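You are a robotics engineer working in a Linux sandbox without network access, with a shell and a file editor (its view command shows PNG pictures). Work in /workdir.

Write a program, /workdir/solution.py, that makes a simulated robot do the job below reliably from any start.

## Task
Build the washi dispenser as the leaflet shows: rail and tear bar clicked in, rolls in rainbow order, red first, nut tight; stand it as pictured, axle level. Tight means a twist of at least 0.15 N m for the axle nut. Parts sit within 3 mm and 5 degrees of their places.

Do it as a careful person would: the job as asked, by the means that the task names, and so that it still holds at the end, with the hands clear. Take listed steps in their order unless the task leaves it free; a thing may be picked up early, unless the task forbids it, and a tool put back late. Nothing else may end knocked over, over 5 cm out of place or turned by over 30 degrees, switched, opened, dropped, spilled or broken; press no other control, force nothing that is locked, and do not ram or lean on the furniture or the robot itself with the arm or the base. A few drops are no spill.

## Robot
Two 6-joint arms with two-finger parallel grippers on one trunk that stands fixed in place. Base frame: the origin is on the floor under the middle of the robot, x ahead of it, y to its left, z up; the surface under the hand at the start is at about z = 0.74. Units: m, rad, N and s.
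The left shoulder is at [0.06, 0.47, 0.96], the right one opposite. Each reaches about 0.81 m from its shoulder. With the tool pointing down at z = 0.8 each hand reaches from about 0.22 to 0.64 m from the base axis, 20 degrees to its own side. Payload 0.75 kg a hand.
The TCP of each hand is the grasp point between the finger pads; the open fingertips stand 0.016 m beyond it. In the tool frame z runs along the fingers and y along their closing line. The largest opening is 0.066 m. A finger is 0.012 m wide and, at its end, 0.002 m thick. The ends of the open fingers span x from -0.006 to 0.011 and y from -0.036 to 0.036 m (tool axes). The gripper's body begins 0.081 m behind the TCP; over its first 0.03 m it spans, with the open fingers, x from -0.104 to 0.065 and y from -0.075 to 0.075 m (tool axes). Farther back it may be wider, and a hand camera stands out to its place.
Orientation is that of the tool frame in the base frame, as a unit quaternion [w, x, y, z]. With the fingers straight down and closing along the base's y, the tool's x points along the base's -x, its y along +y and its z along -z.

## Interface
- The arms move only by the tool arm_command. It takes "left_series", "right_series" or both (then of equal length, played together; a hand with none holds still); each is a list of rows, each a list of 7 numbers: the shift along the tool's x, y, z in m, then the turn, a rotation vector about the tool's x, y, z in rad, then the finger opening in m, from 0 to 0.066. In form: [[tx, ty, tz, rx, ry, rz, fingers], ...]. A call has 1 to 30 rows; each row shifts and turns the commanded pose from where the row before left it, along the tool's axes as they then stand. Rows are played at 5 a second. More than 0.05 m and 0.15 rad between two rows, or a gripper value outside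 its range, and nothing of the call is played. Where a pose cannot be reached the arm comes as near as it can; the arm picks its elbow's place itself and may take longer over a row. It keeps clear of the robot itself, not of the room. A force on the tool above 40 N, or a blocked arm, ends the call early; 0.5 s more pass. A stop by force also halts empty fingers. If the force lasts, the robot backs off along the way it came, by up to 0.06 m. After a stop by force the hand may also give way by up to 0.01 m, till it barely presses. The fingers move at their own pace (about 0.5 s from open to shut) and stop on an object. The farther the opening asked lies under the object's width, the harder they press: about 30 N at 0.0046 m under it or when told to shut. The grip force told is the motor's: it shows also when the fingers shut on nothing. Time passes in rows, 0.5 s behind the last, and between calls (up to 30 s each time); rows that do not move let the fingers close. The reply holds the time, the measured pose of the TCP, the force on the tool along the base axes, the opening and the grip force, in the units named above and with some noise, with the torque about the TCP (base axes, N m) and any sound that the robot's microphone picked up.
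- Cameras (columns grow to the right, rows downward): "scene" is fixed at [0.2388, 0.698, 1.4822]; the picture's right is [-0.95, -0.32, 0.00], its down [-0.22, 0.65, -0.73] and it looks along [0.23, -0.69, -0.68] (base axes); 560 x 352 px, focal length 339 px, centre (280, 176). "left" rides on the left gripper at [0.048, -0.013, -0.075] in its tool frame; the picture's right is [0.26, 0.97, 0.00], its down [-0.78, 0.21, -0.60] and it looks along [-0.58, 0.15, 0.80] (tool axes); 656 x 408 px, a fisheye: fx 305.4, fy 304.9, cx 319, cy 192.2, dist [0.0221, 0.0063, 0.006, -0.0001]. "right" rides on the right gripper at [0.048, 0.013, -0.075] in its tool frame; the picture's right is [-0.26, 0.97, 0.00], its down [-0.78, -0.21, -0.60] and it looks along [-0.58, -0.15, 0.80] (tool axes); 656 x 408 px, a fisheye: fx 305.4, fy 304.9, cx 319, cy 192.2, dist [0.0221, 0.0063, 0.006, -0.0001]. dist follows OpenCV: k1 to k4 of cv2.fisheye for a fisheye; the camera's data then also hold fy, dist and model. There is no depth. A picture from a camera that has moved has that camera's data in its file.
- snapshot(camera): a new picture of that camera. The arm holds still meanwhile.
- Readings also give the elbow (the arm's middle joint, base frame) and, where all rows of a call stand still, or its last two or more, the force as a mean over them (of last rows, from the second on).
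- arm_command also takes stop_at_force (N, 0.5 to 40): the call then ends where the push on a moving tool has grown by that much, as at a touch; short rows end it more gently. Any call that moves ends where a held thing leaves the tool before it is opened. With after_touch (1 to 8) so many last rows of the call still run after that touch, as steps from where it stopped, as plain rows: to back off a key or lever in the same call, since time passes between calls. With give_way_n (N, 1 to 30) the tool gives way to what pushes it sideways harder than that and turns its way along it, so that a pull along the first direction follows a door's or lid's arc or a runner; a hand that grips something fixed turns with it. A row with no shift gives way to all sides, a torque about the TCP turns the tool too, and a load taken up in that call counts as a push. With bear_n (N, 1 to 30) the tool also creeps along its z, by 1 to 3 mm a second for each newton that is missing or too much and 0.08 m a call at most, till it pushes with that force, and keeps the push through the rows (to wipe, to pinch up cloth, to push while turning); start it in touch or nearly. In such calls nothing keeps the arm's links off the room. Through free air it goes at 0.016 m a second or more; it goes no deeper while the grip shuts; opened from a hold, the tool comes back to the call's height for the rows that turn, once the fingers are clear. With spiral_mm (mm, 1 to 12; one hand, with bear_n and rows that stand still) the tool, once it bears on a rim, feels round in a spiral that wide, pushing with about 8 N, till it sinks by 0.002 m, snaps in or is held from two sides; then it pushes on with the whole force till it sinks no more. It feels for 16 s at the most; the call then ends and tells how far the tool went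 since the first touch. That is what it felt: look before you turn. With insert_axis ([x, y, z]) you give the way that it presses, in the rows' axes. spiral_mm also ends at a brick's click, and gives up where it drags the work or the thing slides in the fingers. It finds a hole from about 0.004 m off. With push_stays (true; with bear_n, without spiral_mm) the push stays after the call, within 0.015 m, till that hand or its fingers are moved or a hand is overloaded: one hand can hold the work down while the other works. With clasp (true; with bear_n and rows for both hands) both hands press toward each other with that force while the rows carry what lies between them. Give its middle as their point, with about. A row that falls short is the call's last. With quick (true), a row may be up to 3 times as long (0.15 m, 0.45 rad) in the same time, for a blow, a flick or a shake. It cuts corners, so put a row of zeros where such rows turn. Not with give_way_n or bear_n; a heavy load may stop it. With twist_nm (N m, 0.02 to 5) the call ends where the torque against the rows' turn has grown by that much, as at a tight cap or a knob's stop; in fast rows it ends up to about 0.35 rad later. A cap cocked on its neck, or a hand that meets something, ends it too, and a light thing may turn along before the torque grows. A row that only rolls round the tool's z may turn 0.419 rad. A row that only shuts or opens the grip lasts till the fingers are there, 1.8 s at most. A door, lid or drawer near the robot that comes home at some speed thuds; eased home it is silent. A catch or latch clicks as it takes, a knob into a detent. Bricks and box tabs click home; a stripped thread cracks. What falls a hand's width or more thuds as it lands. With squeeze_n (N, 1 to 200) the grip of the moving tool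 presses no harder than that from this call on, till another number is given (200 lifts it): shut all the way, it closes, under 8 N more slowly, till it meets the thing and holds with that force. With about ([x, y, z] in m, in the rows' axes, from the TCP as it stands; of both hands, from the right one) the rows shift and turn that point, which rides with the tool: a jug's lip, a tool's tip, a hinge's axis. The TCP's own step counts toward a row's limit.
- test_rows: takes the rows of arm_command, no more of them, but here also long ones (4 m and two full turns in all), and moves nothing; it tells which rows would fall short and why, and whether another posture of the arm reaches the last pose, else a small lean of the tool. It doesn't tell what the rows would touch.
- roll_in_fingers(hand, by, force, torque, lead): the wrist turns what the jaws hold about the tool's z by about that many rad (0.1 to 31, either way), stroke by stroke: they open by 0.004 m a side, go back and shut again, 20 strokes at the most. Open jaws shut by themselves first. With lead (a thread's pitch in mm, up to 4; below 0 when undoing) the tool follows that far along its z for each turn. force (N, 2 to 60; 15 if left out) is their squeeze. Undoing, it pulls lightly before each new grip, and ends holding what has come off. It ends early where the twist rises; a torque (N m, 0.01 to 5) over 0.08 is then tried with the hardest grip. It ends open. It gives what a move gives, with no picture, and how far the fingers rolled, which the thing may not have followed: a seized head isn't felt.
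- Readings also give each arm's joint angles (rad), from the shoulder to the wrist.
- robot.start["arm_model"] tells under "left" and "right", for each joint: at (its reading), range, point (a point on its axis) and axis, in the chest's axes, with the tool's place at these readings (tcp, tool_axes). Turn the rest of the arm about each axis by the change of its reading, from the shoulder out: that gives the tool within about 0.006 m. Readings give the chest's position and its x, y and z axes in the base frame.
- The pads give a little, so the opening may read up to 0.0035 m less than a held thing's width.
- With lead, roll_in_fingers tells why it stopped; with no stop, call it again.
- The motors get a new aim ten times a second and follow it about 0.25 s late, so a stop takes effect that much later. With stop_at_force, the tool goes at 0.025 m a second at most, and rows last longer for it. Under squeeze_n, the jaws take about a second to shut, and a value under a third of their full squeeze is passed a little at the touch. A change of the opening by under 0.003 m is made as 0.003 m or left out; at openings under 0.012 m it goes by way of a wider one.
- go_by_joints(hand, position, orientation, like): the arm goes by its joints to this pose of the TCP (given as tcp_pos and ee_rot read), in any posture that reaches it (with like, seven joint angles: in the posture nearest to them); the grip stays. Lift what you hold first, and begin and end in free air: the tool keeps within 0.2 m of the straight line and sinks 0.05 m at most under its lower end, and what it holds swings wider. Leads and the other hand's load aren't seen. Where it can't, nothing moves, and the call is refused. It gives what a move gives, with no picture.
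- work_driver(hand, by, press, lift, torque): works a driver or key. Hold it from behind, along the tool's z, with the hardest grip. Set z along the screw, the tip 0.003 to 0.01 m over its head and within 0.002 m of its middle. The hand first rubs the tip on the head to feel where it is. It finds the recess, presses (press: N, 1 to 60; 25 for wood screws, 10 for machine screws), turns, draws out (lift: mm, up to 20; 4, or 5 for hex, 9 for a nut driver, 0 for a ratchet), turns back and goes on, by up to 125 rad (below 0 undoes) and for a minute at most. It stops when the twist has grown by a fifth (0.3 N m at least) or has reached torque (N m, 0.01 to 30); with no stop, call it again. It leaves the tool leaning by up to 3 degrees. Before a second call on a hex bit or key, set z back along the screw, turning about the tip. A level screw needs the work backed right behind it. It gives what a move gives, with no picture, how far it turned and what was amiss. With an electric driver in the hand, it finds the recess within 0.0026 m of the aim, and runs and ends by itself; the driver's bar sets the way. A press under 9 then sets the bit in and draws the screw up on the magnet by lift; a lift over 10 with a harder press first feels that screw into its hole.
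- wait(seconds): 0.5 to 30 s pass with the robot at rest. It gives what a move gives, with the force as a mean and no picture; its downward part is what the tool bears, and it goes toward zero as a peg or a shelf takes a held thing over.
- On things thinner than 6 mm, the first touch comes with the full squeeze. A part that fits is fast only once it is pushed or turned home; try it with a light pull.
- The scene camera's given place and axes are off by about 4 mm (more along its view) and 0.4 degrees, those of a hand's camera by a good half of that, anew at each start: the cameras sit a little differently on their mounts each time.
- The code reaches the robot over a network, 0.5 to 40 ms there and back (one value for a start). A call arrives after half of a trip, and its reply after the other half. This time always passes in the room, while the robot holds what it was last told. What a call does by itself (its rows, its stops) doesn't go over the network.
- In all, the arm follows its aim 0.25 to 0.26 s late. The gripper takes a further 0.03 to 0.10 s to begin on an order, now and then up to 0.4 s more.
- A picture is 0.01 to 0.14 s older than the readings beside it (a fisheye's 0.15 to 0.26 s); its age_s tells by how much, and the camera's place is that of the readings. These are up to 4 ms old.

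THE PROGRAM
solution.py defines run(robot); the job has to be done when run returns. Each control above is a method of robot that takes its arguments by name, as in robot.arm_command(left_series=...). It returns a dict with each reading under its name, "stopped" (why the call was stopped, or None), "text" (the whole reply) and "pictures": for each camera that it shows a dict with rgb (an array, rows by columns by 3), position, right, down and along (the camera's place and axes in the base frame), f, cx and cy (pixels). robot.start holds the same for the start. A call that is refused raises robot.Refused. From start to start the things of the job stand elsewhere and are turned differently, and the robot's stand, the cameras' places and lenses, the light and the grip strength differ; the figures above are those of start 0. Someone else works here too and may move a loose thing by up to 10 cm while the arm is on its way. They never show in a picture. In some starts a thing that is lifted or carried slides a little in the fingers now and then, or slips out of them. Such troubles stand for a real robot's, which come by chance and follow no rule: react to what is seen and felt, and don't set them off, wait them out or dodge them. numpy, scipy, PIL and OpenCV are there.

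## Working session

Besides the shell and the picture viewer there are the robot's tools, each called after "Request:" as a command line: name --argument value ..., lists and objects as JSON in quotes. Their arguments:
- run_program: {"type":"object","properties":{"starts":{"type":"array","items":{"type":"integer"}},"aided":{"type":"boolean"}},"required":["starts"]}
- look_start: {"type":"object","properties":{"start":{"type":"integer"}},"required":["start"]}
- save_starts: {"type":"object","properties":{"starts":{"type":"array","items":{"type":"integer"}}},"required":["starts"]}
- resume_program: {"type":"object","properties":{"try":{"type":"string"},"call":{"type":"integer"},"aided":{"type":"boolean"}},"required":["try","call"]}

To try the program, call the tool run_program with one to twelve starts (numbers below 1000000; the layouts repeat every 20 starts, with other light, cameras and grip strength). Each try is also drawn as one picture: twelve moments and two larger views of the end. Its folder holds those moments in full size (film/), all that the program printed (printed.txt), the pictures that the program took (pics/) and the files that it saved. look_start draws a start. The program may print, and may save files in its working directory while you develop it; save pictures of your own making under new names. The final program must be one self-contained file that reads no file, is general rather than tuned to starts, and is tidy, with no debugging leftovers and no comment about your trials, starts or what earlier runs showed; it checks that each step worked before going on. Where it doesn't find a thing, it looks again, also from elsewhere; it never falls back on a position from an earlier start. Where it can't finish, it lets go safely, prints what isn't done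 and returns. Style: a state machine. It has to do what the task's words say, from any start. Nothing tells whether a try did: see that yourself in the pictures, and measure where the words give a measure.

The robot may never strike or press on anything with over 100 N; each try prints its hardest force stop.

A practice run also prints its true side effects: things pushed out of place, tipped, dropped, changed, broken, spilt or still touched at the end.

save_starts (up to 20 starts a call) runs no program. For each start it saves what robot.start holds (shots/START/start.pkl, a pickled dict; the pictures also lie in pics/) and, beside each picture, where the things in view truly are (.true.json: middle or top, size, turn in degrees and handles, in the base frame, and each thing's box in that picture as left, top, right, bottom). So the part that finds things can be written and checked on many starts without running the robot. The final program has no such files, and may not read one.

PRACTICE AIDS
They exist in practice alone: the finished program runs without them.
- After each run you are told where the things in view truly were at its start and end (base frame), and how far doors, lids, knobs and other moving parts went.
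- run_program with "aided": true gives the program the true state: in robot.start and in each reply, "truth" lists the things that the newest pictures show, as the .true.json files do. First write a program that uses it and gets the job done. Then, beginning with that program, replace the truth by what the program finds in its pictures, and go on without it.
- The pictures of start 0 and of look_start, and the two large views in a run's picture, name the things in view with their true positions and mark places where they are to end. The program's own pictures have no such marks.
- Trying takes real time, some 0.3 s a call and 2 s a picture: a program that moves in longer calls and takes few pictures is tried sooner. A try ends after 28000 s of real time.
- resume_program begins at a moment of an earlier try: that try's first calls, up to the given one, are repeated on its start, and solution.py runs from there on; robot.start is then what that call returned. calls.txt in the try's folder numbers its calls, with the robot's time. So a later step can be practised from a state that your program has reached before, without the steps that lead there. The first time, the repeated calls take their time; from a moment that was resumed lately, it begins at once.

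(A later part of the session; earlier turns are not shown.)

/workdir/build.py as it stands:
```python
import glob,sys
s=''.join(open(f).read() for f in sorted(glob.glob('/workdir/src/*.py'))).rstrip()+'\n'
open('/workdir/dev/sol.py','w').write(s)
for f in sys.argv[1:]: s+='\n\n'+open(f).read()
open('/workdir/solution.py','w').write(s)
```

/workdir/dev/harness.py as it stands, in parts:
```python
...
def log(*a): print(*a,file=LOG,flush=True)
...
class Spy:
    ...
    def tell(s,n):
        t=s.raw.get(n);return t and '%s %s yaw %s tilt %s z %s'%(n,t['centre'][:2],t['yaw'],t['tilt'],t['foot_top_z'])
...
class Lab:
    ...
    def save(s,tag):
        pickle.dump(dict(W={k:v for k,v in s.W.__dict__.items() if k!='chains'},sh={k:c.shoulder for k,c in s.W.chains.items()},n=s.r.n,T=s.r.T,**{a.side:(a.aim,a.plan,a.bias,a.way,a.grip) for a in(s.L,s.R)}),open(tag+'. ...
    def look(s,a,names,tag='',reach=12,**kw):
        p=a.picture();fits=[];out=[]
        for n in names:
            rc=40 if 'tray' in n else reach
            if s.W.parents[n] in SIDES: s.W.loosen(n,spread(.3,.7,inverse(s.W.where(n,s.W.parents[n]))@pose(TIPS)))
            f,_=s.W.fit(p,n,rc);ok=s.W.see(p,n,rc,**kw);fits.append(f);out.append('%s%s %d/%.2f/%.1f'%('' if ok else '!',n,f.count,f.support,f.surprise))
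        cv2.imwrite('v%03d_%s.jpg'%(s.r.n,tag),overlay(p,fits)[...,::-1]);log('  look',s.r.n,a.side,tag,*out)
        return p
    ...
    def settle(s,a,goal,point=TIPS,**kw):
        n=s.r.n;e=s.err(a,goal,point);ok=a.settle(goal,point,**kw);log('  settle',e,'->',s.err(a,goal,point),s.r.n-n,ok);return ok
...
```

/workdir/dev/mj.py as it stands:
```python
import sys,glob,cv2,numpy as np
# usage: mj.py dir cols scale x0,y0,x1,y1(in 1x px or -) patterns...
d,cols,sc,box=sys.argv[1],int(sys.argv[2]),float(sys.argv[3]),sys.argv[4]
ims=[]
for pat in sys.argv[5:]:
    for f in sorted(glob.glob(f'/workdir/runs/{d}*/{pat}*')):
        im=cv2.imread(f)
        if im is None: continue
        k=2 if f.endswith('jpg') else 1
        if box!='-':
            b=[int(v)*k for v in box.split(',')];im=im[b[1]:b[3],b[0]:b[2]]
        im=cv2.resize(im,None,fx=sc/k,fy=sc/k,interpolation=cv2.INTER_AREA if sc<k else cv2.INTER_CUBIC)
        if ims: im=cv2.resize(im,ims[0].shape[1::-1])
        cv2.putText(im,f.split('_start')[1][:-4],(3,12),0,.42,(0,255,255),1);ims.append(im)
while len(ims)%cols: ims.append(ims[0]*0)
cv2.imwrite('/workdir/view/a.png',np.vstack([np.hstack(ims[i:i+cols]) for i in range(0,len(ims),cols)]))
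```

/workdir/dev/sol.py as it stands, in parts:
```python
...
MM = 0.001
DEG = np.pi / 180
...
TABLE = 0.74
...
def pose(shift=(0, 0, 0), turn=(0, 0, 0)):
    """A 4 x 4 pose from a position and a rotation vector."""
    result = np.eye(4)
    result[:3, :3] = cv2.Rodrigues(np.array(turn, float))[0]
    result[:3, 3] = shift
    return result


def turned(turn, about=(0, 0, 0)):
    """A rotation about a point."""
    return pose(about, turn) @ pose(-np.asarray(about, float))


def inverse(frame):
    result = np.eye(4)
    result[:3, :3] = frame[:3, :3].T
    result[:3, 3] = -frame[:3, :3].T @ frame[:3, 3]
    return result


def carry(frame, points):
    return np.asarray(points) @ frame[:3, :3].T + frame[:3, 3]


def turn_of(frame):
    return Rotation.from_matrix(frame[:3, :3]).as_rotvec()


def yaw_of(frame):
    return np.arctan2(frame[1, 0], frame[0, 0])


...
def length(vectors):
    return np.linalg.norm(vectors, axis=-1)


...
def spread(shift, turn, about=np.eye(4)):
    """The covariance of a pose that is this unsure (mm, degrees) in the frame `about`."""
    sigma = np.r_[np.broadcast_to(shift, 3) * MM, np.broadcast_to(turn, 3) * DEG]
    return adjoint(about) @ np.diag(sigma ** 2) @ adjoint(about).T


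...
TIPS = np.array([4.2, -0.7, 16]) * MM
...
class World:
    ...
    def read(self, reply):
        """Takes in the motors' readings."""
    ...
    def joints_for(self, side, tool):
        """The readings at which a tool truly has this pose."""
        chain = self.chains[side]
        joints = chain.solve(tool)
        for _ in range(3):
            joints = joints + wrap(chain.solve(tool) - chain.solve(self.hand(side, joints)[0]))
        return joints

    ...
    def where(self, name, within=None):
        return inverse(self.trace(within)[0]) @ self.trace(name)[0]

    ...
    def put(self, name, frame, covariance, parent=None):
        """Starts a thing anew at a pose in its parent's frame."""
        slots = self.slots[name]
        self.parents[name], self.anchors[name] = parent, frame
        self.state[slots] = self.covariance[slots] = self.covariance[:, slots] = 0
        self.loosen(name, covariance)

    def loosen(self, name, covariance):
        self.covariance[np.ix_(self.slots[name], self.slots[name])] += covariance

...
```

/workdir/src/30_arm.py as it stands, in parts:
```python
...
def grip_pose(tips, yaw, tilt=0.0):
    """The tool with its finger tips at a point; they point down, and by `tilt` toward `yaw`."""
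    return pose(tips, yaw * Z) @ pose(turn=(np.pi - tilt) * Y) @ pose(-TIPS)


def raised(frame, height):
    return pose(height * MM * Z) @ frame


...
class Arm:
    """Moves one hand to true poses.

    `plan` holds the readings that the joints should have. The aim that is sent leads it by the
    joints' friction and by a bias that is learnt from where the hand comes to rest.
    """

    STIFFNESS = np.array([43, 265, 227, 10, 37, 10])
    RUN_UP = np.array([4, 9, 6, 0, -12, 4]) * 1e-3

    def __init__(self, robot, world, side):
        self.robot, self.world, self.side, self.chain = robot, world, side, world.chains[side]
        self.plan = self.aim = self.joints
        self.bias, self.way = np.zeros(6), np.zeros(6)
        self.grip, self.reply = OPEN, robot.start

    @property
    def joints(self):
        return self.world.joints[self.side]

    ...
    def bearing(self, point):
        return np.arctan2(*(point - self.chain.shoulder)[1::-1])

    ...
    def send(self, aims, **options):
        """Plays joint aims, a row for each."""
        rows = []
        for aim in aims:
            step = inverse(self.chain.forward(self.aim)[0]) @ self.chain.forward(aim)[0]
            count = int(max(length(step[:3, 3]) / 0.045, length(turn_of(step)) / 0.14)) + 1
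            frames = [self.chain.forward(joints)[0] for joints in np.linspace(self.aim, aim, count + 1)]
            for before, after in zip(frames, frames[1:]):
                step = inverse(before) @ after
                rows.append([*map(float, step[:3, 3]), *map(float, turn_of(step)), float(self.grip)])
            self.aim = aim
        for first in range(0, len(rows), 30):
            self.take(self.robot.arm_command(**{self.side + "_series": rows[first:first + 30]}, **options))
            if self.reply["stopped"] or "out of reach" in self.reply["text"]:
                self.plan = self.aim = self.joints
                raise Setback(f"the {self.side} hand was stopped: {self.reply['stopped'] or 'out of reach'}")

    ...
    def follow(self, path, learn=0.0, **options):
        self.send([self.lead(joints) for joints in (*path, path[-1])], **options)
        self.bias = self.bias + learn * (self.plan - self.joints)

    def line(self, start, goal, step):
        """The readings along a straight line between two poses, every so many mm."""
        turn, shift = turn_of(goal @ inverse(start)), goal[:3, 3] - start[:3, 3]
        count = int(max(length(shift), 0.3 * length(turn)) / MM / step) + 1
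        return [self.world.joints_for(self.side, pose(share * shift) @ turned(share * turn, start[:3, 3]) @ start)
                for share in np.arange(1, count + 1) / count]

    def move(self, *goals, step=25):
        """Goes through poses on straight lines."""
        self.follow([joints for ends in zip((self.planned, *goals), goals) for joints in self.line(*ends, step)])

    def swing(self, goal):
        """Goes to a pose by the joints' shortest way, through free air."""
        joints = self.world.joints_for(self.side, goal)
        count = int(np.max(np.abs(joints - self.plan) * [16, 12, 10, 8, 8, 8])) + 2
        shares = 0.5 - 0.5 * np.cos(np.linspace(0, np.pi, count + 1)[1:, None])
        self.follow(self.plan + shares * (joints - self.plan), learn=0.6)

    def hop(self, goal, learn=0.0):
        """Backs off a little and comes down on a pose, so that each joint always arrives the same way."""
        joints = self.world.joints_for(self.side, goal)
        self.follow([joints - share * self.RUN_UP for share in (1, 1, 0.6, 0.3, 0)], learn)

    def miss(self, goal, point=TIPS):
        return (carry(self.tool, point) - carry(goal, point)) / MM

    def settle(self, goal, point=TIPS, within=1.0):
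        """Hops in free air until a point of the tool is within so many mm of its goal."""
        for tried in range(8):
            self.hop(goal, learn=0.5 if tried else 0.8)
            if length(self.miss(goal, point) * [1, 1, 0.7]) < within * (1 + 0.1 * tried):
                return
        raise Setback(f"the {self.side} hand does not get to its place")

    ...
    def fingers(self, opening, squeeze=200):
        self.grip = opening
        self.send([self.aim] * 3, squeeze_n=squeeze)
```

```bash
cd /workdir
python3 - <<'EOF'
import re
s=open('src/30_arm.py').read()
s=s.replace("""            count = int(max(length(step[:3, 3]) / 0.045, length(turn_of(step)) / 0.14)) + 1
""","""            most = 0.14 if np.any(aim[:5] != self.aim[:5]) else 0.3
            count = int(max(length(step[:3, 3]) / 0.045, length(turn_of(step)) / most)) + 1
""")
open('src/30_arm.py','w').write(s)
EOF
cat > dev/e2.py <<'EOF'
def main(robot):
    S=Lab(robot,'019_start13/turned.pkl');W,L,R=S.W,S.L,S.R;n='nut';ALL=['axle','end plate','foot rail','tear bar']
    def say(tag,a=R):
        log(tag,'T',a.reply[a.side+'_wrist_torque'],'F',a.reply[a.side+'_force'],a.opening,'j6 %.3f lag %.3f'%(a.joints[5],a.aim[5]-a.joints[5]),S.r.tell(n),S.r.tell('axle'),S.r.tell('end plate'))
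    R.fingers(.066);W.put(n,pose(.116*Z),spread([.3,.3,1],.5),'axle');R.move(raised(R.planned,30))
    W.put('end plate',pose(.101*Z)@turned(-7*DEG*Y,[-.014,0,0]),spread(.5,[1,2,.3]),'axle')
    W.loosen('axle',spread([3,3,.1],[.01,.01,3]));S.look(L,ALL,'a')
    A=W.where('axle');g=grip_pose(carry(A,[-.012,-.003,.096]),yaw_of(A));R.swing(raised(g,35));R.move(raised(g,5));S.settle(R,g);R.fingers(0)
    site=pose([.35,-.05,TABLE],-90*DEG*Z);h=site@inverse(A)@g
    R.move(raised(g,25),step=6);R.swing(raised(h,25));R.move(raised(h,6),step=6);R.hop(h);R.fingers(.066);R.move(raised(h,60))
    S.look(L,[],'b');W.put('axle',S.r.T['axle'],spread([3,3,.1],[.05,.05,2]));S.look(L,ALL,'b');S.look(R,[*ALL,n],'b');say('moved');S.save('moved')
    def hold(back=0): A=W.where('axle');return grip_pose(carry(A,[-.042-back*MM,-.0055,.103]),yaw_of(A),85*DEG)
    log('hold joints',W.joints_for('left',hold(60))*100,W.joints_for('left',hold())*100,L.joints*100)
    L.swing(raised(hold(60),40));S.look(L,ALL,'h1');L.move(hold(35));S.settle(L,hold(35));S.look(L,ALL,'h2');L.move(hold(),step=8);log(L.miss(hold()));S.settle(L,hold());S.look(L,ALL,'h3')
    L.fingers(0);S.look(L,[],'h4');say('held',L);S.save('hold')
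    for k in range(10):
        W.loosen('axle',spread([1,1,.1],[.2,.2,1]));W.loosen(n,spread([0,0,1],0))
        def at(j6):
            N=W.where(n)[:3,3];return grip_pose(N+.003*Z,R.bearing(N)-j6)@pose(TIPS*X)
        R.grip=.034
        if k==0: R.swing(raised(at(-2.7),20));S.look(R,['end plate',n],'n0');R.move(raised(at(-2.7),5))
        else: R.plan=R.plan-5.4*np.eye(6)[5];R.send([R.aim-5.4*np.eye(6)[5]])
        S.look(R,['end plate',n],'n1',support=.4);S.settle(R,at(-2.7));R.fingers(0);say('grip')
        for i in range(3):
            R.plan=R.plan+1.8*np.eye(6)[5];R.send([R.aim+1.8*np.eye(6)[5]]);S.look(R,[],'n2') if i==2 or k>4 else 0;say('turn %d'%k)
        R.fingers(.034);log('nut z',W.where(n,'axle')[2,3]/MM)
        if k in(4,9): S.save('stroke%d'%k)
EOF
python3 build.py dev/harness.py dev/e2.py
```

```text
(no output)
```

Request:
resume_program --try "019_start13" --call 381 --aided true

```text
start 13: the program ran to its end; ended at 577 s after 13 calls; force stops 1, the hardest at 46 N; side effects: wd end is still touched; picture: runs/020_start13/film.png
truly, at the start (base frame, m): dispenser axle middle [0.342, -0.051, 0.8], turned -35.0 degrees; red striped washi roll middle [0.529, 0.199, 0.753], turned -175.0 degrees; orange striped washi roll middle [0.315, 0.161, 0.753], turned 168.0 degrees; yellow striped washi roll middle [0.531, 0.119, 0.753], turned -53.0 degrees; green striped washi roll middle [0.34, 0.265, 0.753], turned 59.0 degrees; blue striped washi roll middle [0.434, 0.316, 0.753], turned -22.0 degrees; purple striped washi roll middle [0.394, 0.152, 0.753], turned 155.0 degrees; end plate middle [0.389, -0.232, 0.762], turned -91.0 degrees; tear bar middle [0.507, -0.32, 0.8], turned -91.0 degrees; foot rail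 middle [0.51, -0.221, 0.8], turned -91.0 degrees; axle nut middle [0.498, -0.283, 0.751], turned -132.0 degrees; tape tray middle [0.433, 0.223, 0.745], turned -96.0 degrees; dispenser parts tray middle [0.438, -0.269, 0.755], turned -91.0 degrees
truly, at the end (base frame, m): dispenser axle middle [0.342, -0.035, 0.801], turned 60.0 degrees; red striped washi roll middle [0.348, -0.019, 0.756], turned 141.0 degrees; orange striped washi roll middle [0.348, -0.02, 0.771], turned 136.0 degrees; yellow striped washi roll middle [0.348, -0.019, 0.786], turned -102.0 degrees; green striped washi roll middle [0.348, -0.02, 0.801], turned 11.0 degrees; blue striped washi roll middle [0.348, -0.019, 0.816], turned -86.0 degrees; purple striped washi roll middle [0.348, -0.019, 0.831], turned 112.0 degrees; end plate middle [0.342, -0.035, 0.846], turned 59.0 degrees; tear bar middle [0.319, -0.062, 0.797], turned -122.0 degrees; foot rail middle [0.345, -0.062, 0.796], turned -119.0 degrees; axle nut middle [0.348, -0.019, 0.861], turned 125.0 degrees; tape tray middle [0.433, 0.223, 0.745], turned -96.0 degrees; dispenser parts tray middle [0.438, -0.269, 0.755], turned -92.0 degrees; dispenser leaflet middle [0.729, -0.081, 0.873], turned -89.0 degrees
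EXC
```

```bash
cd /workdir && cat runs/020_start13/log.txt | cut -c1-400; tail -14 runs/020_start13/calls.txt
```

```text
  look 384 left a !axle 54/0.30/1.7 !end plate 68/0.34/1.3 !foot rail 4/0.00/0.0 tear bar 41/0.78/2.2
   #391 arm_command ['heard: pop'] None
   #394 arm_command ['stops so far: 1, the hardest at 46 N', 'stopped in row 6 (right hand): the force on the tool passed its limit at 46 N (the readings are from after the stop); the commanded pose is now the measured one'] stopped in row 6 (right hand): the force on the tool passed its limit at 46 N (the readings are from after the stop); the commanded pose is now the measured one
Traceback (most recent call last):
  File "solution.py", line 876, in run
    try: main(robot)
         ~~~~^^^^^^^
  File "solution.py", line 1005, in main
    A=W.where('axle');g=grip_pose(carry(A,[-.012,-.003,.096]),yaw_of(A));R.swing(raised(g,35));R.move(raised(g,5));S.settle(R,g);R.fingers(0)
                                                                                                                   ~~~~~~~~^^^^^
  File "solution.py", line 857, in settle
    n=s.r.n;e=s.err(a,goal,point);ok=a.settle(goal,point,**kw);log('  settle',e,'->',s.err(a,goal,point),s.r.n-n,ok);return ok
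                                     ~~~~~~~~^^^^^^^^^^^^^^^^^
  File "solution.py", line 754, in settle
    self.hop(goal, learn=0.5 if tried else 0.8)
    ~~~~~~~~^^^^^^^^^^^^^^^^^^^^^^^^^^^^^^^^^^^
  File "solution.py", line 746, in hop
    self.follow([joints - share * self.RUN_UP for share in (1, 1, 0.6, 0.3, 0)], learn)
    ~~~~~~~~~~~^^^^^^^^^^^^^^^^^^^^^^^^^^^^^^^^^^^^^^^^^^^^^^^^^^^^^^^^^^^^^^^^^^^^^^^^
  File "solution.py", line 722, in follow
    self.send([self.lead(joints) for joints in (*path, path[-1])], **options)
    ~~~~~~~~~^^^^^^^^^^^^^^^^^^^^^^^^^^^^^^^^^^^^^^^^^^^^^^^^^^^^^^^^^^^^^^^^
  File "solution.py", line 713, in send
    raise Setback(f"the {self.side} hand was stopped: {self.reply['stopped'] or 'out of reach'}")
<run_path>.Setback: the right hand was stopped: stopped in row 6 (right hand): the force on the tool passed its limit at 46 N (the readings are from after the stop); the commanded pose is now the measured one

381 553.1 s snapshot
382 554.5 s arm_command
383 559.0 s arm_command
384 559.1 s snapshot
385 561.7 s arm_command
386 562.9 s arm_command
387 564.6 s arm_command
388 566.4 s arm_command
389 568.2 s arm_command
390 569.9 s arm_command
391 571.7 s arm_command
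392 573.4 s arm_command
393 575.2 s arm_command
394 576.8 s arm_command
```

View /workdir/runs/020_start13/film.png

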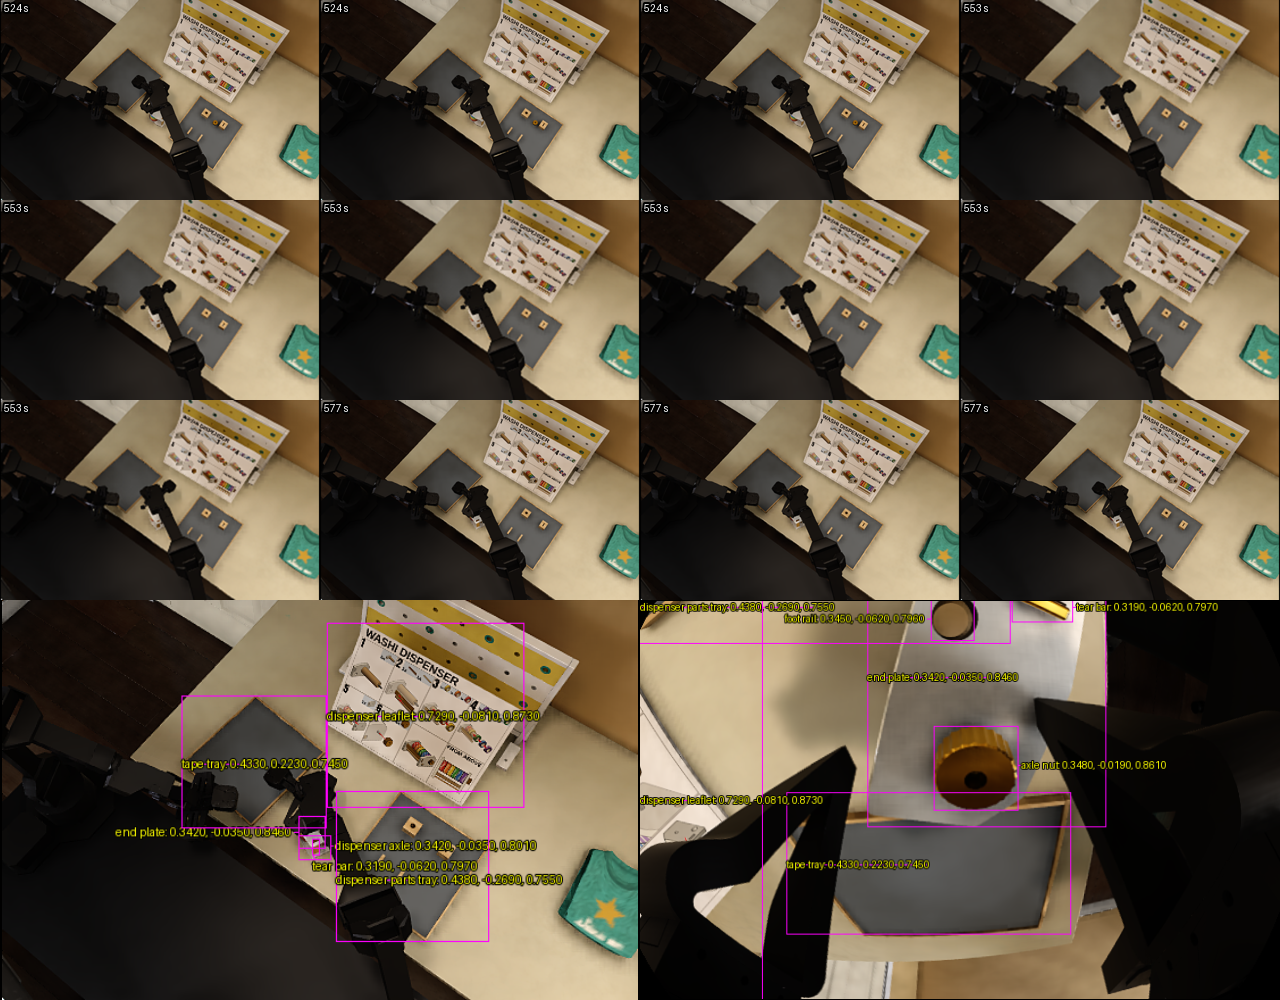

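```bash
cd /workdir && python3 - <<'EOF'
s=open('src/30_arm.py').read()
s=s.replace("""        for tried in range(8):
            self.hop(goal, learn=0.5 if tried else 0.8)
            if length(self.miss(goal, point) * [1, 1, 0.7]) < within * (1 + 0.1 * tried):
                return
""","""        bias = self.bias
        for tried in range(8):
            self.hop(goal, learn=0.5 if tried else 0.8)
            if length(self.miss(goal, point) * [1, 1, 0.7]) < within * (1 + 0.1 * tried):
                return
            if np.any(np.abs(self.bias - bias) > self.MOST_LEARNT):
                break
        self.bias = bias
""").replace("""    RUN_UP = np.array([4, 9, 6, 0, -12, 4]) * 1e-3
""","""    RUN_UP = np.array([4, 9, 6, 0, -12, 4]) * 1e-3
    MOST_LEARNT = np.array([20, 20, 25, 80, 40, 40]) * 1e-3
""")
open('src/30_arm.py','w').write(s)
s=open('dev/e2.py').read()
s=s.replace("    R.fingers(.066);W.put(n,pose(.116","    R.plan=R.plan+2.4*np.eye(6)[5];R.fingers(.066);W.put(n,pose(.116")
open('dev/e2.py','w').write(s)
EOF
python3 build.py dev/harness.py dev/e2.py
```

```text
(no output)
```

Request:
resume_program --try "019_start13" --call 381 --aided true

```text
start 13: the program ran to its end; ended at 566 s after 7 calls; force stops 0; side effects: wd end is still touched; picture: runs/021_start13/film.png
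truly, at the start (base frame, m): dispenser axle middle [0.342, -0.051, 0.8], turned -35.0 degrees; red striped washi roll middle [0.529, 0.199, 0.753], turned -175.0 degrees; orange striped washi roll middle [0.315, 0.161, 0.753], turned 168.0 degrees; yellow striped washi roll middle [0.531, 0.119, 0.753], turned -53.0 degrees; green striped washi roll middle [0.34, 0.265, 0.753], turned 59.0 degrees; blue striped washi roll middle [0.434, 0.316, 0.753], turned -22.0 degrees; purple striped washi roll middle [0.394, 0.152, 0.753], turned 155.0 degrees; end plate middle [0.389, -0.232, 0.762], turned -91.0 degrees; tear bar middle [0.507, -0.32, 0.8], turned -91.0 degrees; foot rail middle [0.51, -0.221, 0.8], turned -91.0 degrees; axle nut middle [0.498, -0.283, 0.751], turned -132.0 degrees; tape tray middle [0.433, 0.223, 0.745], turned -96.0 degrees; dispenser parts tray middle [0.438, -0.269, 0.755], turned -91.0 degrees
truly, at the end (base frame, m): dispenser axle middle [0.341, -0.037, 0.801], turned 59.0 degrees; red striped washi roll middle [0.346, -0.021, 0.756], turned 141.0 degrees; orange striped washi roll middle [0.346, -0.022, 0.771], turned 136.0 degrees; yellow striped washi roll middle [0.346, -0.022, 0.786], turned -102.0 degrees; green striped washi roll middle [0.346, -0.022, 0.801], turned 11.0 degrees; blue striped washi roll middle [0.347, -0.022, 0.816], turned -85.0 degrees; purple striped washi roll middle [0.346, -0.021, 0.831], turned 113.0 degrees; end plate middle [0.341, -0.037, 0.846], turned 60.0 degrees; tear bar middle [0.317, -0.065, 0.796], turned -119.0 degrees; foot rail middle [0.344, -0.064, 0.796], turned -119.0 degrees; axle nut middle [0.346, -0.021, 0.861], turned 125.0 degrees; tape tray middle [0.433, 0.223, 0.745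], turned -96.0 degrees; dispenser parts tray middle [0.438, -0.269, 0.755], turned -92.0 degrees; dispenser leaflet middle [0.729, -0.081, 0.873], turned -89.0 degrees
EXC
```

```bash
cd /workdir && cat runs/021_start13/log.txt | cut -c1-330
```

```text
  look 384 left a !axle 54/0.28/1.4 !end plate 76/0.45/1.6 !foot rail 4/0.00/0.0 tear bar 41/0.73/2.1
Traceback (most recent call last):
  File "solution.py", line 881, in run
    try: main(robot)
         ~~~~^^^^^^^
  File "solution.py", line 1010, in main
    A=W.where('axle');g=grip_pose(carry(A,[-.012,-.003,.096]),yaw_of(A));R.swing(raised(g,35));R.move(raised(g,5));S.settle(R,g);R.fingers(0)
                                                                                                                   ~~~~~~~~^^^^^
  File "solution.py", line 862, in settle
    n=s.r.n;e=s.err(a,goal,point);ok=a.settle(goal,point,**kw);log('  settle',e,'->',s.err(a,goal,point),s.r.n-n,ok);return ok
                                     ~~~~~~~~^^^^^^^^^^^^^^^^^
  File "solution.py", line 762, in settle
    raise Setback(f"the {self.side} hand does not get to its place")
<run_path>.Setback: the right hand does not get to its place
```

```bash
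cd /workdir && cp runs/019_start13/v381_turn.jpg runs/021_start13/ && python3 dev/mj.py 021_start13 2 2.0 200,60,440,320 v381 v384; tail -8 runs/021_start13/calls.txt
```

```text
381 553.1 s snapshot
382 554.6 s arm_command
383 555.8 s arm_command
384 555.8 s snapshot
385 561.2 s arm_command
386 562.4 s arm_command
387 564.2 s arm_command
388 565.9 s arm_command
```

View /workdir/view/a.png

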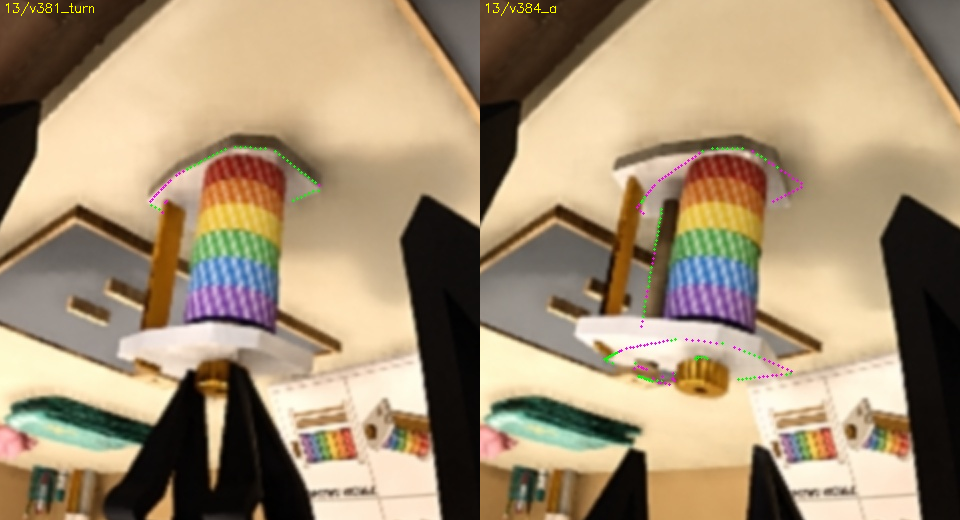

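```bash
cd /workdir && python3 - <<'EOF'
s=open('dev/e2.py').read()
s=s.replace("R.fingers(.066);W.put(n,pose(.116","R.fingers(.031);W.put(n,pose(.116").replace("W.loosen('axle',spread([3,3,.1],[.01,.01,3]));S.look(L,ALL,'a')","S.look(L,[],'a');W.put('axle',S.r.T['axle'],spread([3,3,.1],[.05,.05,2]));S.look(L,ALL,'a');R.grip=.066;say('open')")
open('dev/e2.py','w').write(s)
EOF
python3 build.py dev/harness.py dev/e2.py
```

```text
(no output)
```

Request:
resume_program --try "019_start13" --call 381 --aided true

```text
start 13: the program ran to its end; ended at 629 s after 46 calls; force stops 0; side effects: wd end is still touched; picture: runs/022_start13/film.png
truly, at the start (base frame, m): dispenser axle middle [0.342, -0.051, 0.8], turned -35.0 degrees; red striped washi roll middle [0.529, 0.199, 0.753], turned -175.0 degrees; orange striped washi roll middle [0.315, 0.161, 0.753], turned 168.0 degrees; yellow striped washi roll middle [0.531, 0.119, 0.753], turned -53.0 degrees; green striped washi roll middle [0.34, 0.265, 0.753], turned 59.0 degrees; blue striped washi roll middle [0.434, 0.316, 0.753], turned -22.0 degrees; purple striped washi roll middle [0.394, 0.152, 0.753], turned 155.0 degrees; end plate middle [0.389, -0.232, 0.762], turned -91.0 degrees; tear bar middle [0.507, -0.32, 0.8], turned -91.0 degrees; foot rail middle [0.51, -0.221, 0.8], turned -91.0 degrees; axle nut middle [0.498, -0.283, 0.751], turned -132.0 degrees; tape tray middle [0.433, 0.223, 0.745], turned -96.0 degrees; dispenser parts tray middle [0.438, -0.269, 0.755], turned -91.0 degrees
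truly, at the end (base frame, m): dispenser axle middle [0.348, -0.05, 0.8], turned -96.0 degrees; red striped washi roll middle [0.349, -0.068, 0.756], turned -15.0 degrees; orange striped washi roll middle [0.349, -0.067, 0.771], turned -21.0 degrees; yellow striped washi roll middle [0.349, -0.067, 0.786], turned 101.0 degrees; green striped washi roll middle [0.349, -0.067, 0.801], turned -146.0 degrees; blue striped washi roll middle [0.349, -0.067, 0.816], turned 119.0 degrees; purple striped washi roll middle [0.349, -0.067, 0.831], turned -42.0 degrees; end plate middle [0.348, -0.05, 0.845], turned -95.0 degrees; tear bar middle [0.358, -0.015, 0.796], turned 86.0 degrees; foot rail middle [0.334, -0.027, 0.796], turned 86.0 degrees; axle nut middle [0.35, -0.067, 0.86], turned 22.0 degrees; dispenser parts tray middle [0.438, -0.269, 0.755], turned -92.0 degrees; tape tray middle [0.433, 0.223, 0.745], turned -96.0 degrees; dispenser leaflet middle [0.729, -0.081, 0.873], turned -89.0 degrees
EXC
```

```bash
cd /workdir && cat runs/022_start13/log.txt | cut -c1-290 | sed 's/end plate/ep/g; s/, /,/g'
```

```text
  look 384 left a
  look 385 left a axle 77/0.82/2.2 ep 63/0.75/2.3 foot rail 40/0.60/0.5 tear bar 68/0.88/1.0
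open T [-0.01,-0.04,0.05] F [0.5,-1.1,-3.0] 0.0312 j6 1.192 lag 0.005 nut [0.346,-0.023] yaw 125.0 tilt 0 z [0.856,0.867] axle [0.34,-0.039] yaw 60.0 tilt 0 z [0.74,0.861] ep [0.34,-0.039] yaw 60.0 tilt 6 z [0.835,0.856]
  settle [0.4 0.4 6.6] -> [ 0.4 -0.4 -0.2] 2 None
  look 398 left b
  look 399 left b axle 86/0.86/1.8 ep 86/0.80/2.6 !foot rail 64/0.44/1.3 tear bar 67/0.79/0.6
  look 400 right b !axle 0/0.00/0.0 ep 96/0.80/2.0 !foot rail 16/0.75/1.5 !tear bar 17/0.76/1.2 nut 58/0.97/1.5
moved T [0.08,0.03,0.04] F [0.6,-1.1,-3.2] 0.066 j6 2.555 lag 0.007 nut [0.353,-0.065] yaw -25.0 tilt 0 z [0.856,0.867] axle [0.35,-0.049] yaw -91.0 tilt 0 z [0.74,0.861] ep [0.35,-0.049] yaw -91.0 tilt 6 z [0.835,0.855]
CHECKPOINT moved 400
hold joints [ -65.7   72.9  202.5 -214.6  120.4  285.1] [ -77.8   78.5  186.2 -223.3  109.9  279. ] [-118.9   -1.4  224.2   15.9   43.2  -22.5]
  look 402 left h1 !axle 0/0.00/0.0 !ep 0/0.00/0.0 !foot rail 14/0.79/1.3 !tear bar 14/0.86/1.2
  settle [ 1.8 -2.5  3.4] -> [-0.5  0.7 -1. ] 2 None
  look 406 left h2 !axle 0/0.00/0.0 !ep 0/0.00/0.0 !foot rail 27/0.48/0.8 !tear bar 44/0.50/0.9
[ 0.9 -0.4  0.9]
  settle [ 0.9 -0.4  0.9] -> [ 0.4  0.1 -0. ] 2 None
  look 410 left h3 !axle 0/0.00/0.0 !ep 0/0.00/0.0 foot rail 25/0.60/0.9 !tear bar 41/0.46/1.7
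  look 412 left h4
held T [-0.04,-0.06,0.03] F [0.5,-1.4,1.7] 0.0509 j6 2.786 lag -0.001 nut [0.35,-0.067] yaw -30.0 tilt 0 z [0.856,0.867] axle [0.348,-0.051] yaw -96.0 tilt 0 z [0.74,0.861] ep [0.348,-0.051] yaw -95.0 tilt 6 z [0.835,0.855]
CHECKPOINT hold 412
  look 416 right n0 !ep 73/0.56/5.2 nut 58/0.95/2.1
  look 418 right n1 ep 71/0.66/5.2 nut 58/0.95/1.1
  settle [0.8 1.5 6.4] -> [ 0.3 -0.  -0.6] 2 None
grip T [-0.05,-0.08,0.02] F [-0.3,-1.2,3.8] 0.0228 j6 -2.697 lag 0.003 nut [0.35,-0.067] yaw -29.0 tilt 0 z [0.856,0.867] axle [0.348,-0.051] yaw -96.0 tilt 0 z [0.74,0.861] ep [0.348,-0.05] yaw -95.0 tilt 7 z [0.834,0.856]
turn 0 T [-0.09,0.02,0.11] F [1.5,0.2,4.5] 0.0228 j6 -0.905 lag 0.012 nut [0.35,-0.067] yaw -132.0 tilt 0 z [0.855,0.866] axle [0.348,-0.05] yaw -96.0 tilt 0 z [0.74,0.861] ep [0.348,-0.05] yaw -95.0 tilt 7 z [0.834,0.856]
turn 0 T [0.02,0.02,0.13] F [-2.5,-3.3,1.8] 0.0228 j6 0.897 lag 0.009 nut [0.35,-0.067] yaw 125.0 tilt 0 z [0.855,0.866] axle [0.348,-0.05] yaw -96.0 tilt 0 z [0.74,0.861] ep [0.348,-0.05] yaw -95.0 tilt 7 z [0.834,0.856]
  look 425 right n2
turn 0 T [0.02,0.07,0.07] F [2.7,2.8,2.6] 0.0228 j6 2.691 lag 0.015 nut [0.349,-0.067] yaw 22.0 tilt 0 z [0.855,0.866] axle [0.348,-0.05] yaw -96.0 tilt 0 z [0.74,0.861] ep [0.348,-0.05] yaw -95.0 tilt 7 z [0.834,0.856]
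nut z 115.53279102876768
Traceback (most recent call last):
  File "solution.py",line 881,in run
    try: main(robot)
         ~~~~^^^^^^^
  File "solution.py",line 1024,in main
    else: R.plan=R.plan-5.4*np.eye(6)[5];R.send([R.aim-5.4*np.eye(6)[5]])
                                         ~~~~~~^^^^^^^^^^^^^^^^^^^^^^^^^^
  File "solution.py",line 711,in send
    self.take(self.robot.arm_command(**{self.side + "_series": rows[first:first + 30]},**options))
              ~~~~~~~~~~~~~~~~~~~~~~^^^^^^^^^^^^^^^^^^^^^^^^^^^^^^^^^^^^^^^^^^^^^^^^^^^^^^^^^^^^^^
  File "solution.py",line 827,in g
    s.n+=1;o=f(**kw);s.note(o)
             ~^^^^^^
Refused: row 1 steps farther than a row can; nothing moved
```

```bash
cd /workdir && python3 dev/mj.py 022_start13 3 0.75 - v399 v400 v402 v406 v410 v412 v416 v418 v425 && python3 - <<'EOF'
s=open('src/30_arm.py').read()
s=s.replace("""            most = 0.14 if np.any(aim[:5] != self.aim[:5]) else 0.3
            count = int(max(length(step[:3, 3]) / 0.045, length(turn_of(step)) / most)) + 1
""","""            count = int(max(length(step[:3, 3]) / 0.045, length(turn_of(step)) / 0.14)) + 1
            if np.all(aim[:5] == self.aim[:5]):
                count = int(abs(aim[5] - self.aim[5]) / 0.3) + 1
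""")
open('src/30_arm.py','w').write(s)
s=open('dev/e2.py').read()
a=s.index("    R.plan=R.plan+2.4");b=s.index("    for k in range(10)")
s=s[:a]+s[b:]
s=s.replace('019_start13/turned.pkl','022_start13/hold.pkl').replace("say('turn %d'%k)","say('turn %d'%k) if i==2 or k>3 else 0").replace(";say('grip')","")
open('dev/e2.py','w').write(s)
EOF
python3 build.py dev/harness.py dev/e2.py
```

```text
(no output)
```

View /workdir/view/a.png

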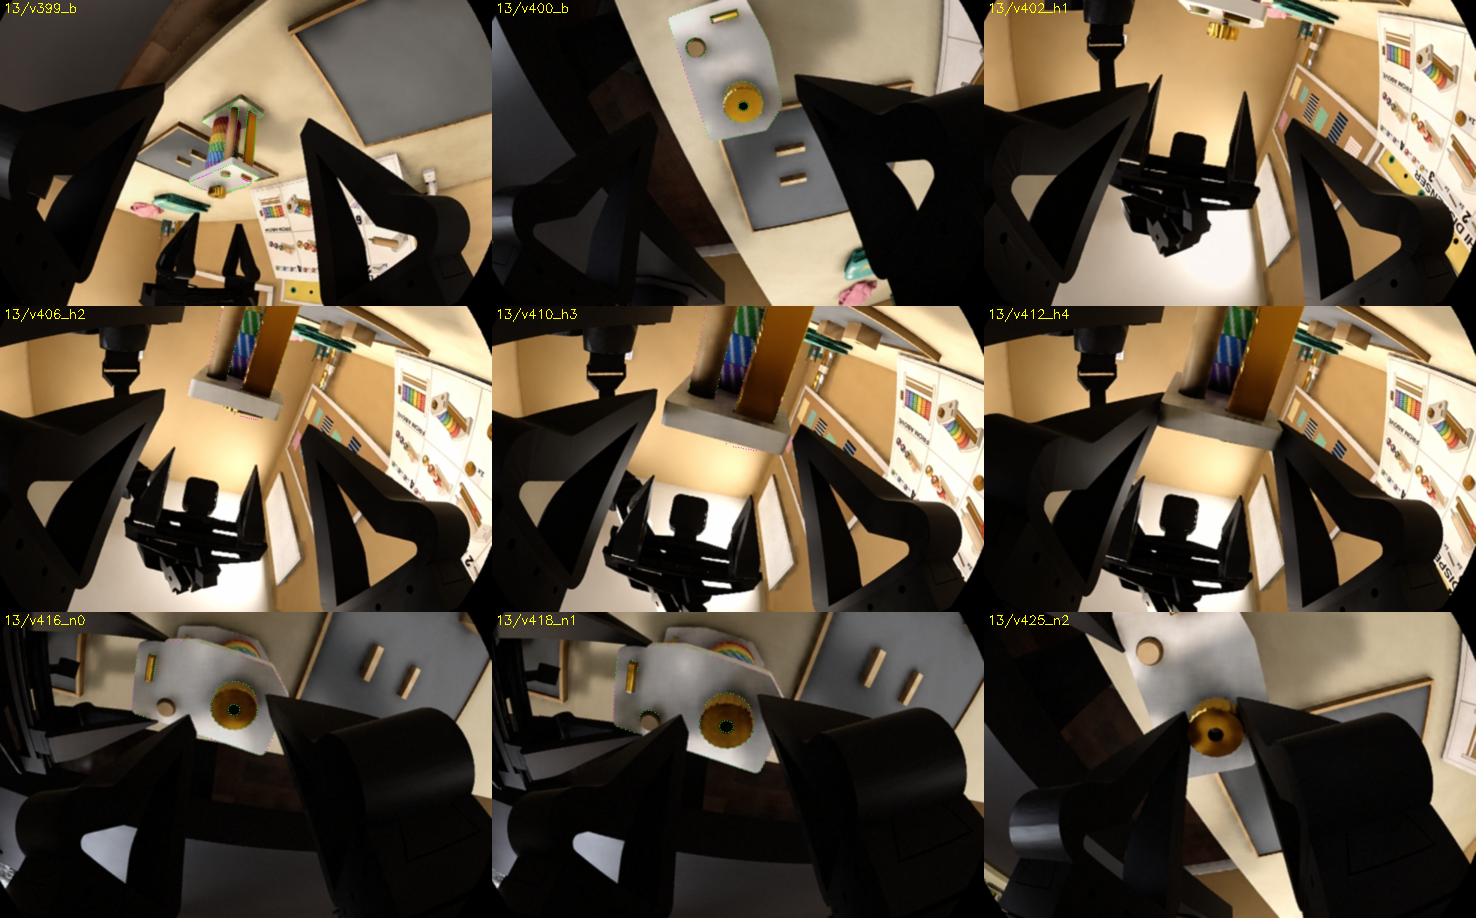

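Request:
resume_program --try "022_start13" --call 412 --aided true

```text
start 13: the program ran to its end; ended at 751 s after 92 calls; force stops 0; side effects: wd end is still touched; wd nut is still touched; picture: runs/023_start13/film.png
truly, at the start (base frame, m): dispenser axle middle [0.342, -0.051, 0.8], turned -35.0 degrees; red striped washi roll middle [0.529, 0.199, 0.753], turned -175.0 degrees; orange striped washi roll middle [0.315, 0.161, 0.753], turned 168.0 degrees; yellow striped washi roll middle [0.531, 0.119, 0.753], turned -53.0 degrees; green striped washi roll middle [0.34, 0.265, 0.753], turned 59.0 degrees; blue striped washi roll middle [0.434, 0.316, 0.753], turned -22.0 degrees; purple striped washi roll middle [0.394, 0.152, 0.753], turned 155.0 degrees; end plate middle [0.389, -0.232, 0.762], turned -91.0 degrees; tear bar middle [0.507, -0.32, 0.8], turned -91.0 degrees; foot rail middle [0.51, -0.221, 0.8], turned -91.0 degrees; axle nut middle [0.498, -0.283, 0.751], turned -132.0 degrees; tape tray middle [0.433, 0.223, 0.745], turned -96.0 degrees; dispenser parts tray middle [0.438, -0.269, 0.755], turned -91.0 degrees
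truly, at the end (base frame, m): dispenser axle middle [0.354, -0.054, 0.801], turned -97.0 degrees; red striped washi roll middle [0.355, -0.071, 0.756], turned -15.0 degrees; orange striped washi roll middle [0.355, -0.071, 0.771], turned -20.0 degrees; yellow striped washi roll middle [0.355, -0.071, 0.786], turned 102.0 degrees; green striped washi roll middle [0.355, -0.07, 0.801], turned -145.0 degrees; blue striped washi roll middle [0.355, -0.071, 0.816], turned 119.0 degrees; purple striped washi roll middle [0.356, -0.07, 0.831], turned -42.0 degrees; end plate middle [0.354, -0.054, 0.845], turned -97.0 degrees; tear bar middle [0.364, -0.018, 0.796], turned 85.0 degrees; foot rail middle [0.34, -0.03, 0.796], turned 85.0 degrees; tape tray middle [0.433, 0.223, 0.745], turned -96.0 degrees; dispenser parts tray middle [0.438, -0.269, 0.755], turned -92.0 degrees; dispenser leaflet middle [0.729, -0.081, 0.873], turned -89.0 degrees
EXC
```

```bash
cd /workdir && cat runs/023_start13/log.txt | grep -v 'n2$' | sed -E 's/end plate/ep/g; s/, /,/g; s/\[0\.3[0-9]*,-0\.0[0-9]*\] //g; s/ yaw//g' | cut -c1-230
```

```text
  look 416 right n0 !ep 73/0.56/5.4 nut 58/0.97/2.3
  look 418 right n1 ep 73/0.62/5.0 nut 58/0.93/1.2
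  settle [0.4 0.8 6.5] -> [ 0.1 -0.6  0.6] 1 None
turn 0 T [0.14,-0.01,0.08] F [-2.8,-3.5,1.4] 0.0228 j6 2.700 lag 0.011 nut 22.0 tilt 0 z [0.855,0.866] axle -96.0 tilt 0 z [0.74,0.861] ep -95.0 tilt 7 z [0.834,0.856]
nut z 115.38916153865542
  look 427 right n1 ep 65/0.54/3.9 nut 58/0.83/2.2
  settle [-1.3 -0.8 -3. ] -> [ 0.6 -0.1  1.2] 4 None
turn 1 T [-0.04,0.08,0.06] F [0.6,0.9,2.2] 0.0228 j6 2.699 lag 0.010 nut 73.0 tilt 0 z [0.854,0.865] axle -96.0 tilt 0 z [0.74,0.861] ep -95.0 tilt 8 z [0.834,0.856]
nut z 114.4545241406032
  look 439 right n1 ep 60/0.53/0.8 nut 58/0.79/1.0
  settle [-2.7 -1.2 -2.3] -> [-0.2 -0.8  0.3] 2 None
turn 2 T [0.04,0.11,0.07] F [2.1,2.0,3.7] 0.0223 j6 2.703 lag 0.006 nut 124.0 tilt 0 z [0.853,0.864] axle -96.0 tilt 0 z [0.74,0.861] ep -95.0 tilt 8 z [0.834,0.856]
nut z 113.96288736555138
  look 449 right n1 ep 73/0.56/4.5 nut 58/0.72/0.7
  settle [-5.6 -0.1 -3.3] -> [-0.8  0.1  1.3] 4 None
turn 3 T [0.05,-0.03,0.13] F [-1.3,-3.9,1.4] 0.0223 j6 2.699 lag 0.006 nut -179.0 tilt 0 z [0.852,0.863] axle -96.0 tilt 0 z [0.74,0.861] ep -95.0 tilt 6 z [0.835,0.855]
nut z 113.7823212357144
  look 461 right n1 ep 62/0.58/4.8 nut 58/0.86/1.8
  settle [-1.4 -0.7 -1.3] -> [0.  0.5 0.1] 2 None
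turn 4 T [-0.1,0.07,0.13] F [3.0,-0.4,6.8] 0.0223 j6 -0.901 lag 0.008 nut 87.0 tilt 0 z [0.852,0.863] axle -95.0 tilt 0 z [0.74,0.861] ep -95.0 tilt 6 z [0.835,0.855]
turn 4 T [-0.17,0.01,0.14] F [1.4,-0.2,4.5] 0.0223 j6 0.898 lag 0.009 nut -14.0 tilt 0 z [0.852,0.863] axle -95.0 tilt 0 z [0.74,0.861] ep -95.0 tilt 5 z [0.836,0.854]
turn 4 T [-0.1,0.12,0.1] F [1.9,2.1,2.7] 0.0223 j6 2.701 lag 0.006 nut -117.0 tilt 0 z [0.852,0.863] axle -97.0 tilt 0 z [0.74,0.861] ep -97.0 tilt 4 z [0.837,0.853]
nut z 112.17955522632172
CHECKPOINT stroke4 469
  look 471 right n1 ep 77/0.64/2.6 nut 53/0.70/0.7
  settle [-6.8  2.2 -3.2] -> [-0.  -0.3  1.1] 2 None
turn 5 T [-0.16,0.09,0.1] F [0.2,-2.9,8.2] 0.0223 j6 -0.900 lag 0.010 nut 144.0 tilt 0 z [0.851,0.862] axle -97.0 tilt 0 z [0.74,0.861] ep -96.0 tilt 4 z [0.838,0.853]
turn 5 T [-0.16,0.09,0.13] F [-0.9,-3.0,4.4] 0.0223 j6 0.900 lag 0.010 nut 43.0 tilt 0 z [0.851,0.862] axle -96.0 tilt 0 z [0.74,0.861] ep -96.0 tilt 3 z [0.838,0.852]
turn 5 T [0.09,-0.01,0.09] F [2.0,1.2,2.1] 0.0223 j6 2.701 lag 0.009 nut -59.0 tilt 0 z [0.851,0.862] axle -96.0 tilt 0 z [0.74,0.861] ep -96.0 tilt 2 z [0.839,0.851]
nut z 111.93541436719067
  look 483 right n1 ep 61/0.59/1.9 nut 49/0.71/3.3
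  settle [-2.5 -0.3 -1.7] -> [-0.1  0.4  0.4] 2 None
turn 6 T [0.04,-0.08,0.13] F [-0.8,-3.8,4.0] 0.0228 j6 -0.901 lag 0.010 nut -161.0 tilt 0 z [0.85,0.861] axle -96.0 tilt 0 z [0.74,0.861] ep -96.0 tilt 2 z [0.839,0.851]
turn 6 T [-0.05,-0.03,0.16] F [-2.3,-4.4,2.3] 0.0228 j6 0.898 lag 0.011 nut 96.0 tilt 0 z [0.85,0.861] axle -96.0 tilt 0 z [0.74,0.861] ep -97.0 tilt 1 z [0.84,0.85]
turn 6 T [0.11,-0.09,0.19] F [-2.2,-4.2,-0.3] 0.0223 j6 2.696 lag 0.013 nut 4.0 tilt 0 z [0.85,0.861] axle -97.0 tilt 0 z [0.74,0.861] ep -97.0 tilt 0 z [0.841,0.85]
nut z 110.46065278085337
  look 495 right n1 ep 66/0.45/3.1 !nut 47/0.30/4.7
  settle [-1.2 -1.9 -2.9] -> [-0.3 -0.8 -0.5] 3 None
turn 7 T [0.13,0.02,0.3] F [-1.5,-6.7,6.9] 0.0214 j6 -0.902 lag 0.010 nut -60.0 tilt 0 z [0.85,0.861] axle -97.0 tilt 0 z [0.74,0.861] ep -97.0 tilt 0 z [0.841,0.85]
turn 7 T [-0.06,0.07,0.29] F [-3.5,-3.4,5.3] 0.0192 j6 0.893 lag 0.015 nut -147.0 tilt 0 z [0.849,0.861] axle -99.0 tilt 0 z [0.74,0.861] ep -99.0 tilt 0 z [0.84,0.85]
   #504 arm_command ['stopped in row 5 (right hand): the held thing left the tool; the commanded pose is now the measured one'] stopped in row 5 (right hand): the held thing left the tool; the commanded pose is now the measured on
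Traceback (most recent call last):
  File "solution.py",line 882,in run
    try: main(robot)
         ~~~~^^^^^^^
  File "solution.py",line 1017,in main
    R.plan=R.plan+1.8*np.eye(6)[5];R.send([R.aim+1.8*np.eye(6)[5]]);S.look(R,[],'n2') if i==2 or k>4 else 0;say('turn %d'%k) if i==2 or k>3 else 0
                                   ~~~~~~^^^^^^^^^^^^^^^^^^^^^^^^^^
  File "solution.py",line 715,in send
    raise Setback(f"the {self.side} hand was stopped: {self.reply['stopped'] or 'out of reach'}")
<run_path>.Setback: the right hand was stopped: stopped in row 5 (right hand): the held thing left the tool; the commanded pose is now the measured one
```

```bash
cd /workdir && cat > dev/e2.py <<'EOF'
def main(robot):
    S=Lab(robot,'023_start13/stroke4.pkl');W,L,R=S.W,S.L,S.R;n='nut';J6=np.eye(6)[5]
    def say(tag,a=R):
        t=S.r.raw;log(tag,'T',a.reply[a.side+'_wrist_torque'][2],a.reply['left_wrist_torque'],'F',a.reply[a.side+'_force'],a.opening,'j6 %.3f lag %.3f'%(a.joints[5],a.aim[5]-a.joints[5]),t[n]['yaw']-t['end plate']['yaw'],t[n]['foot_top_z'],S.r.tell('end plate'))
    for k in range(6):
        W.loosen('axle',spread([1,1,.1],[.2,.2,1]));W.loosen(n,spread([0,0,1],0));W.loosen('end plate',spread([0,0,.3],[0,2,0]))
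        def at(j6):
            N=W.where(n)[:3,3];return grip_pose(N+.0025*Z,R.bearing(N)-j6)@pose(TIPS*X*(k<2))
        R.grip=.034;j=-2.7 if k<2 else -1
        d=j-R.plan[5];R.plan=R.plan+d*J6;R.send([R.aim+d*J6])
        S.look(R,['end plate',n],'n1',support=.4);S.settle(R,at(j));R.fingers(0);say('grip')
        if k<2: R.plan=R.plan+5.4*J6;R.send([R.aim+5.4*J6]);S.look(R,[],'n2');say('run')
        else:
            for i in range(1,7): R.move(at(j+.15*(2*i-1)),at(j+.3*i));S.look(R,[],'n2');say('turn %d'%k)
        R.fingers(.034);S.save('s%d'%k)
EOF
python3 build.py dev/harness.py dev/e2.py
```

```text
(no output)
```

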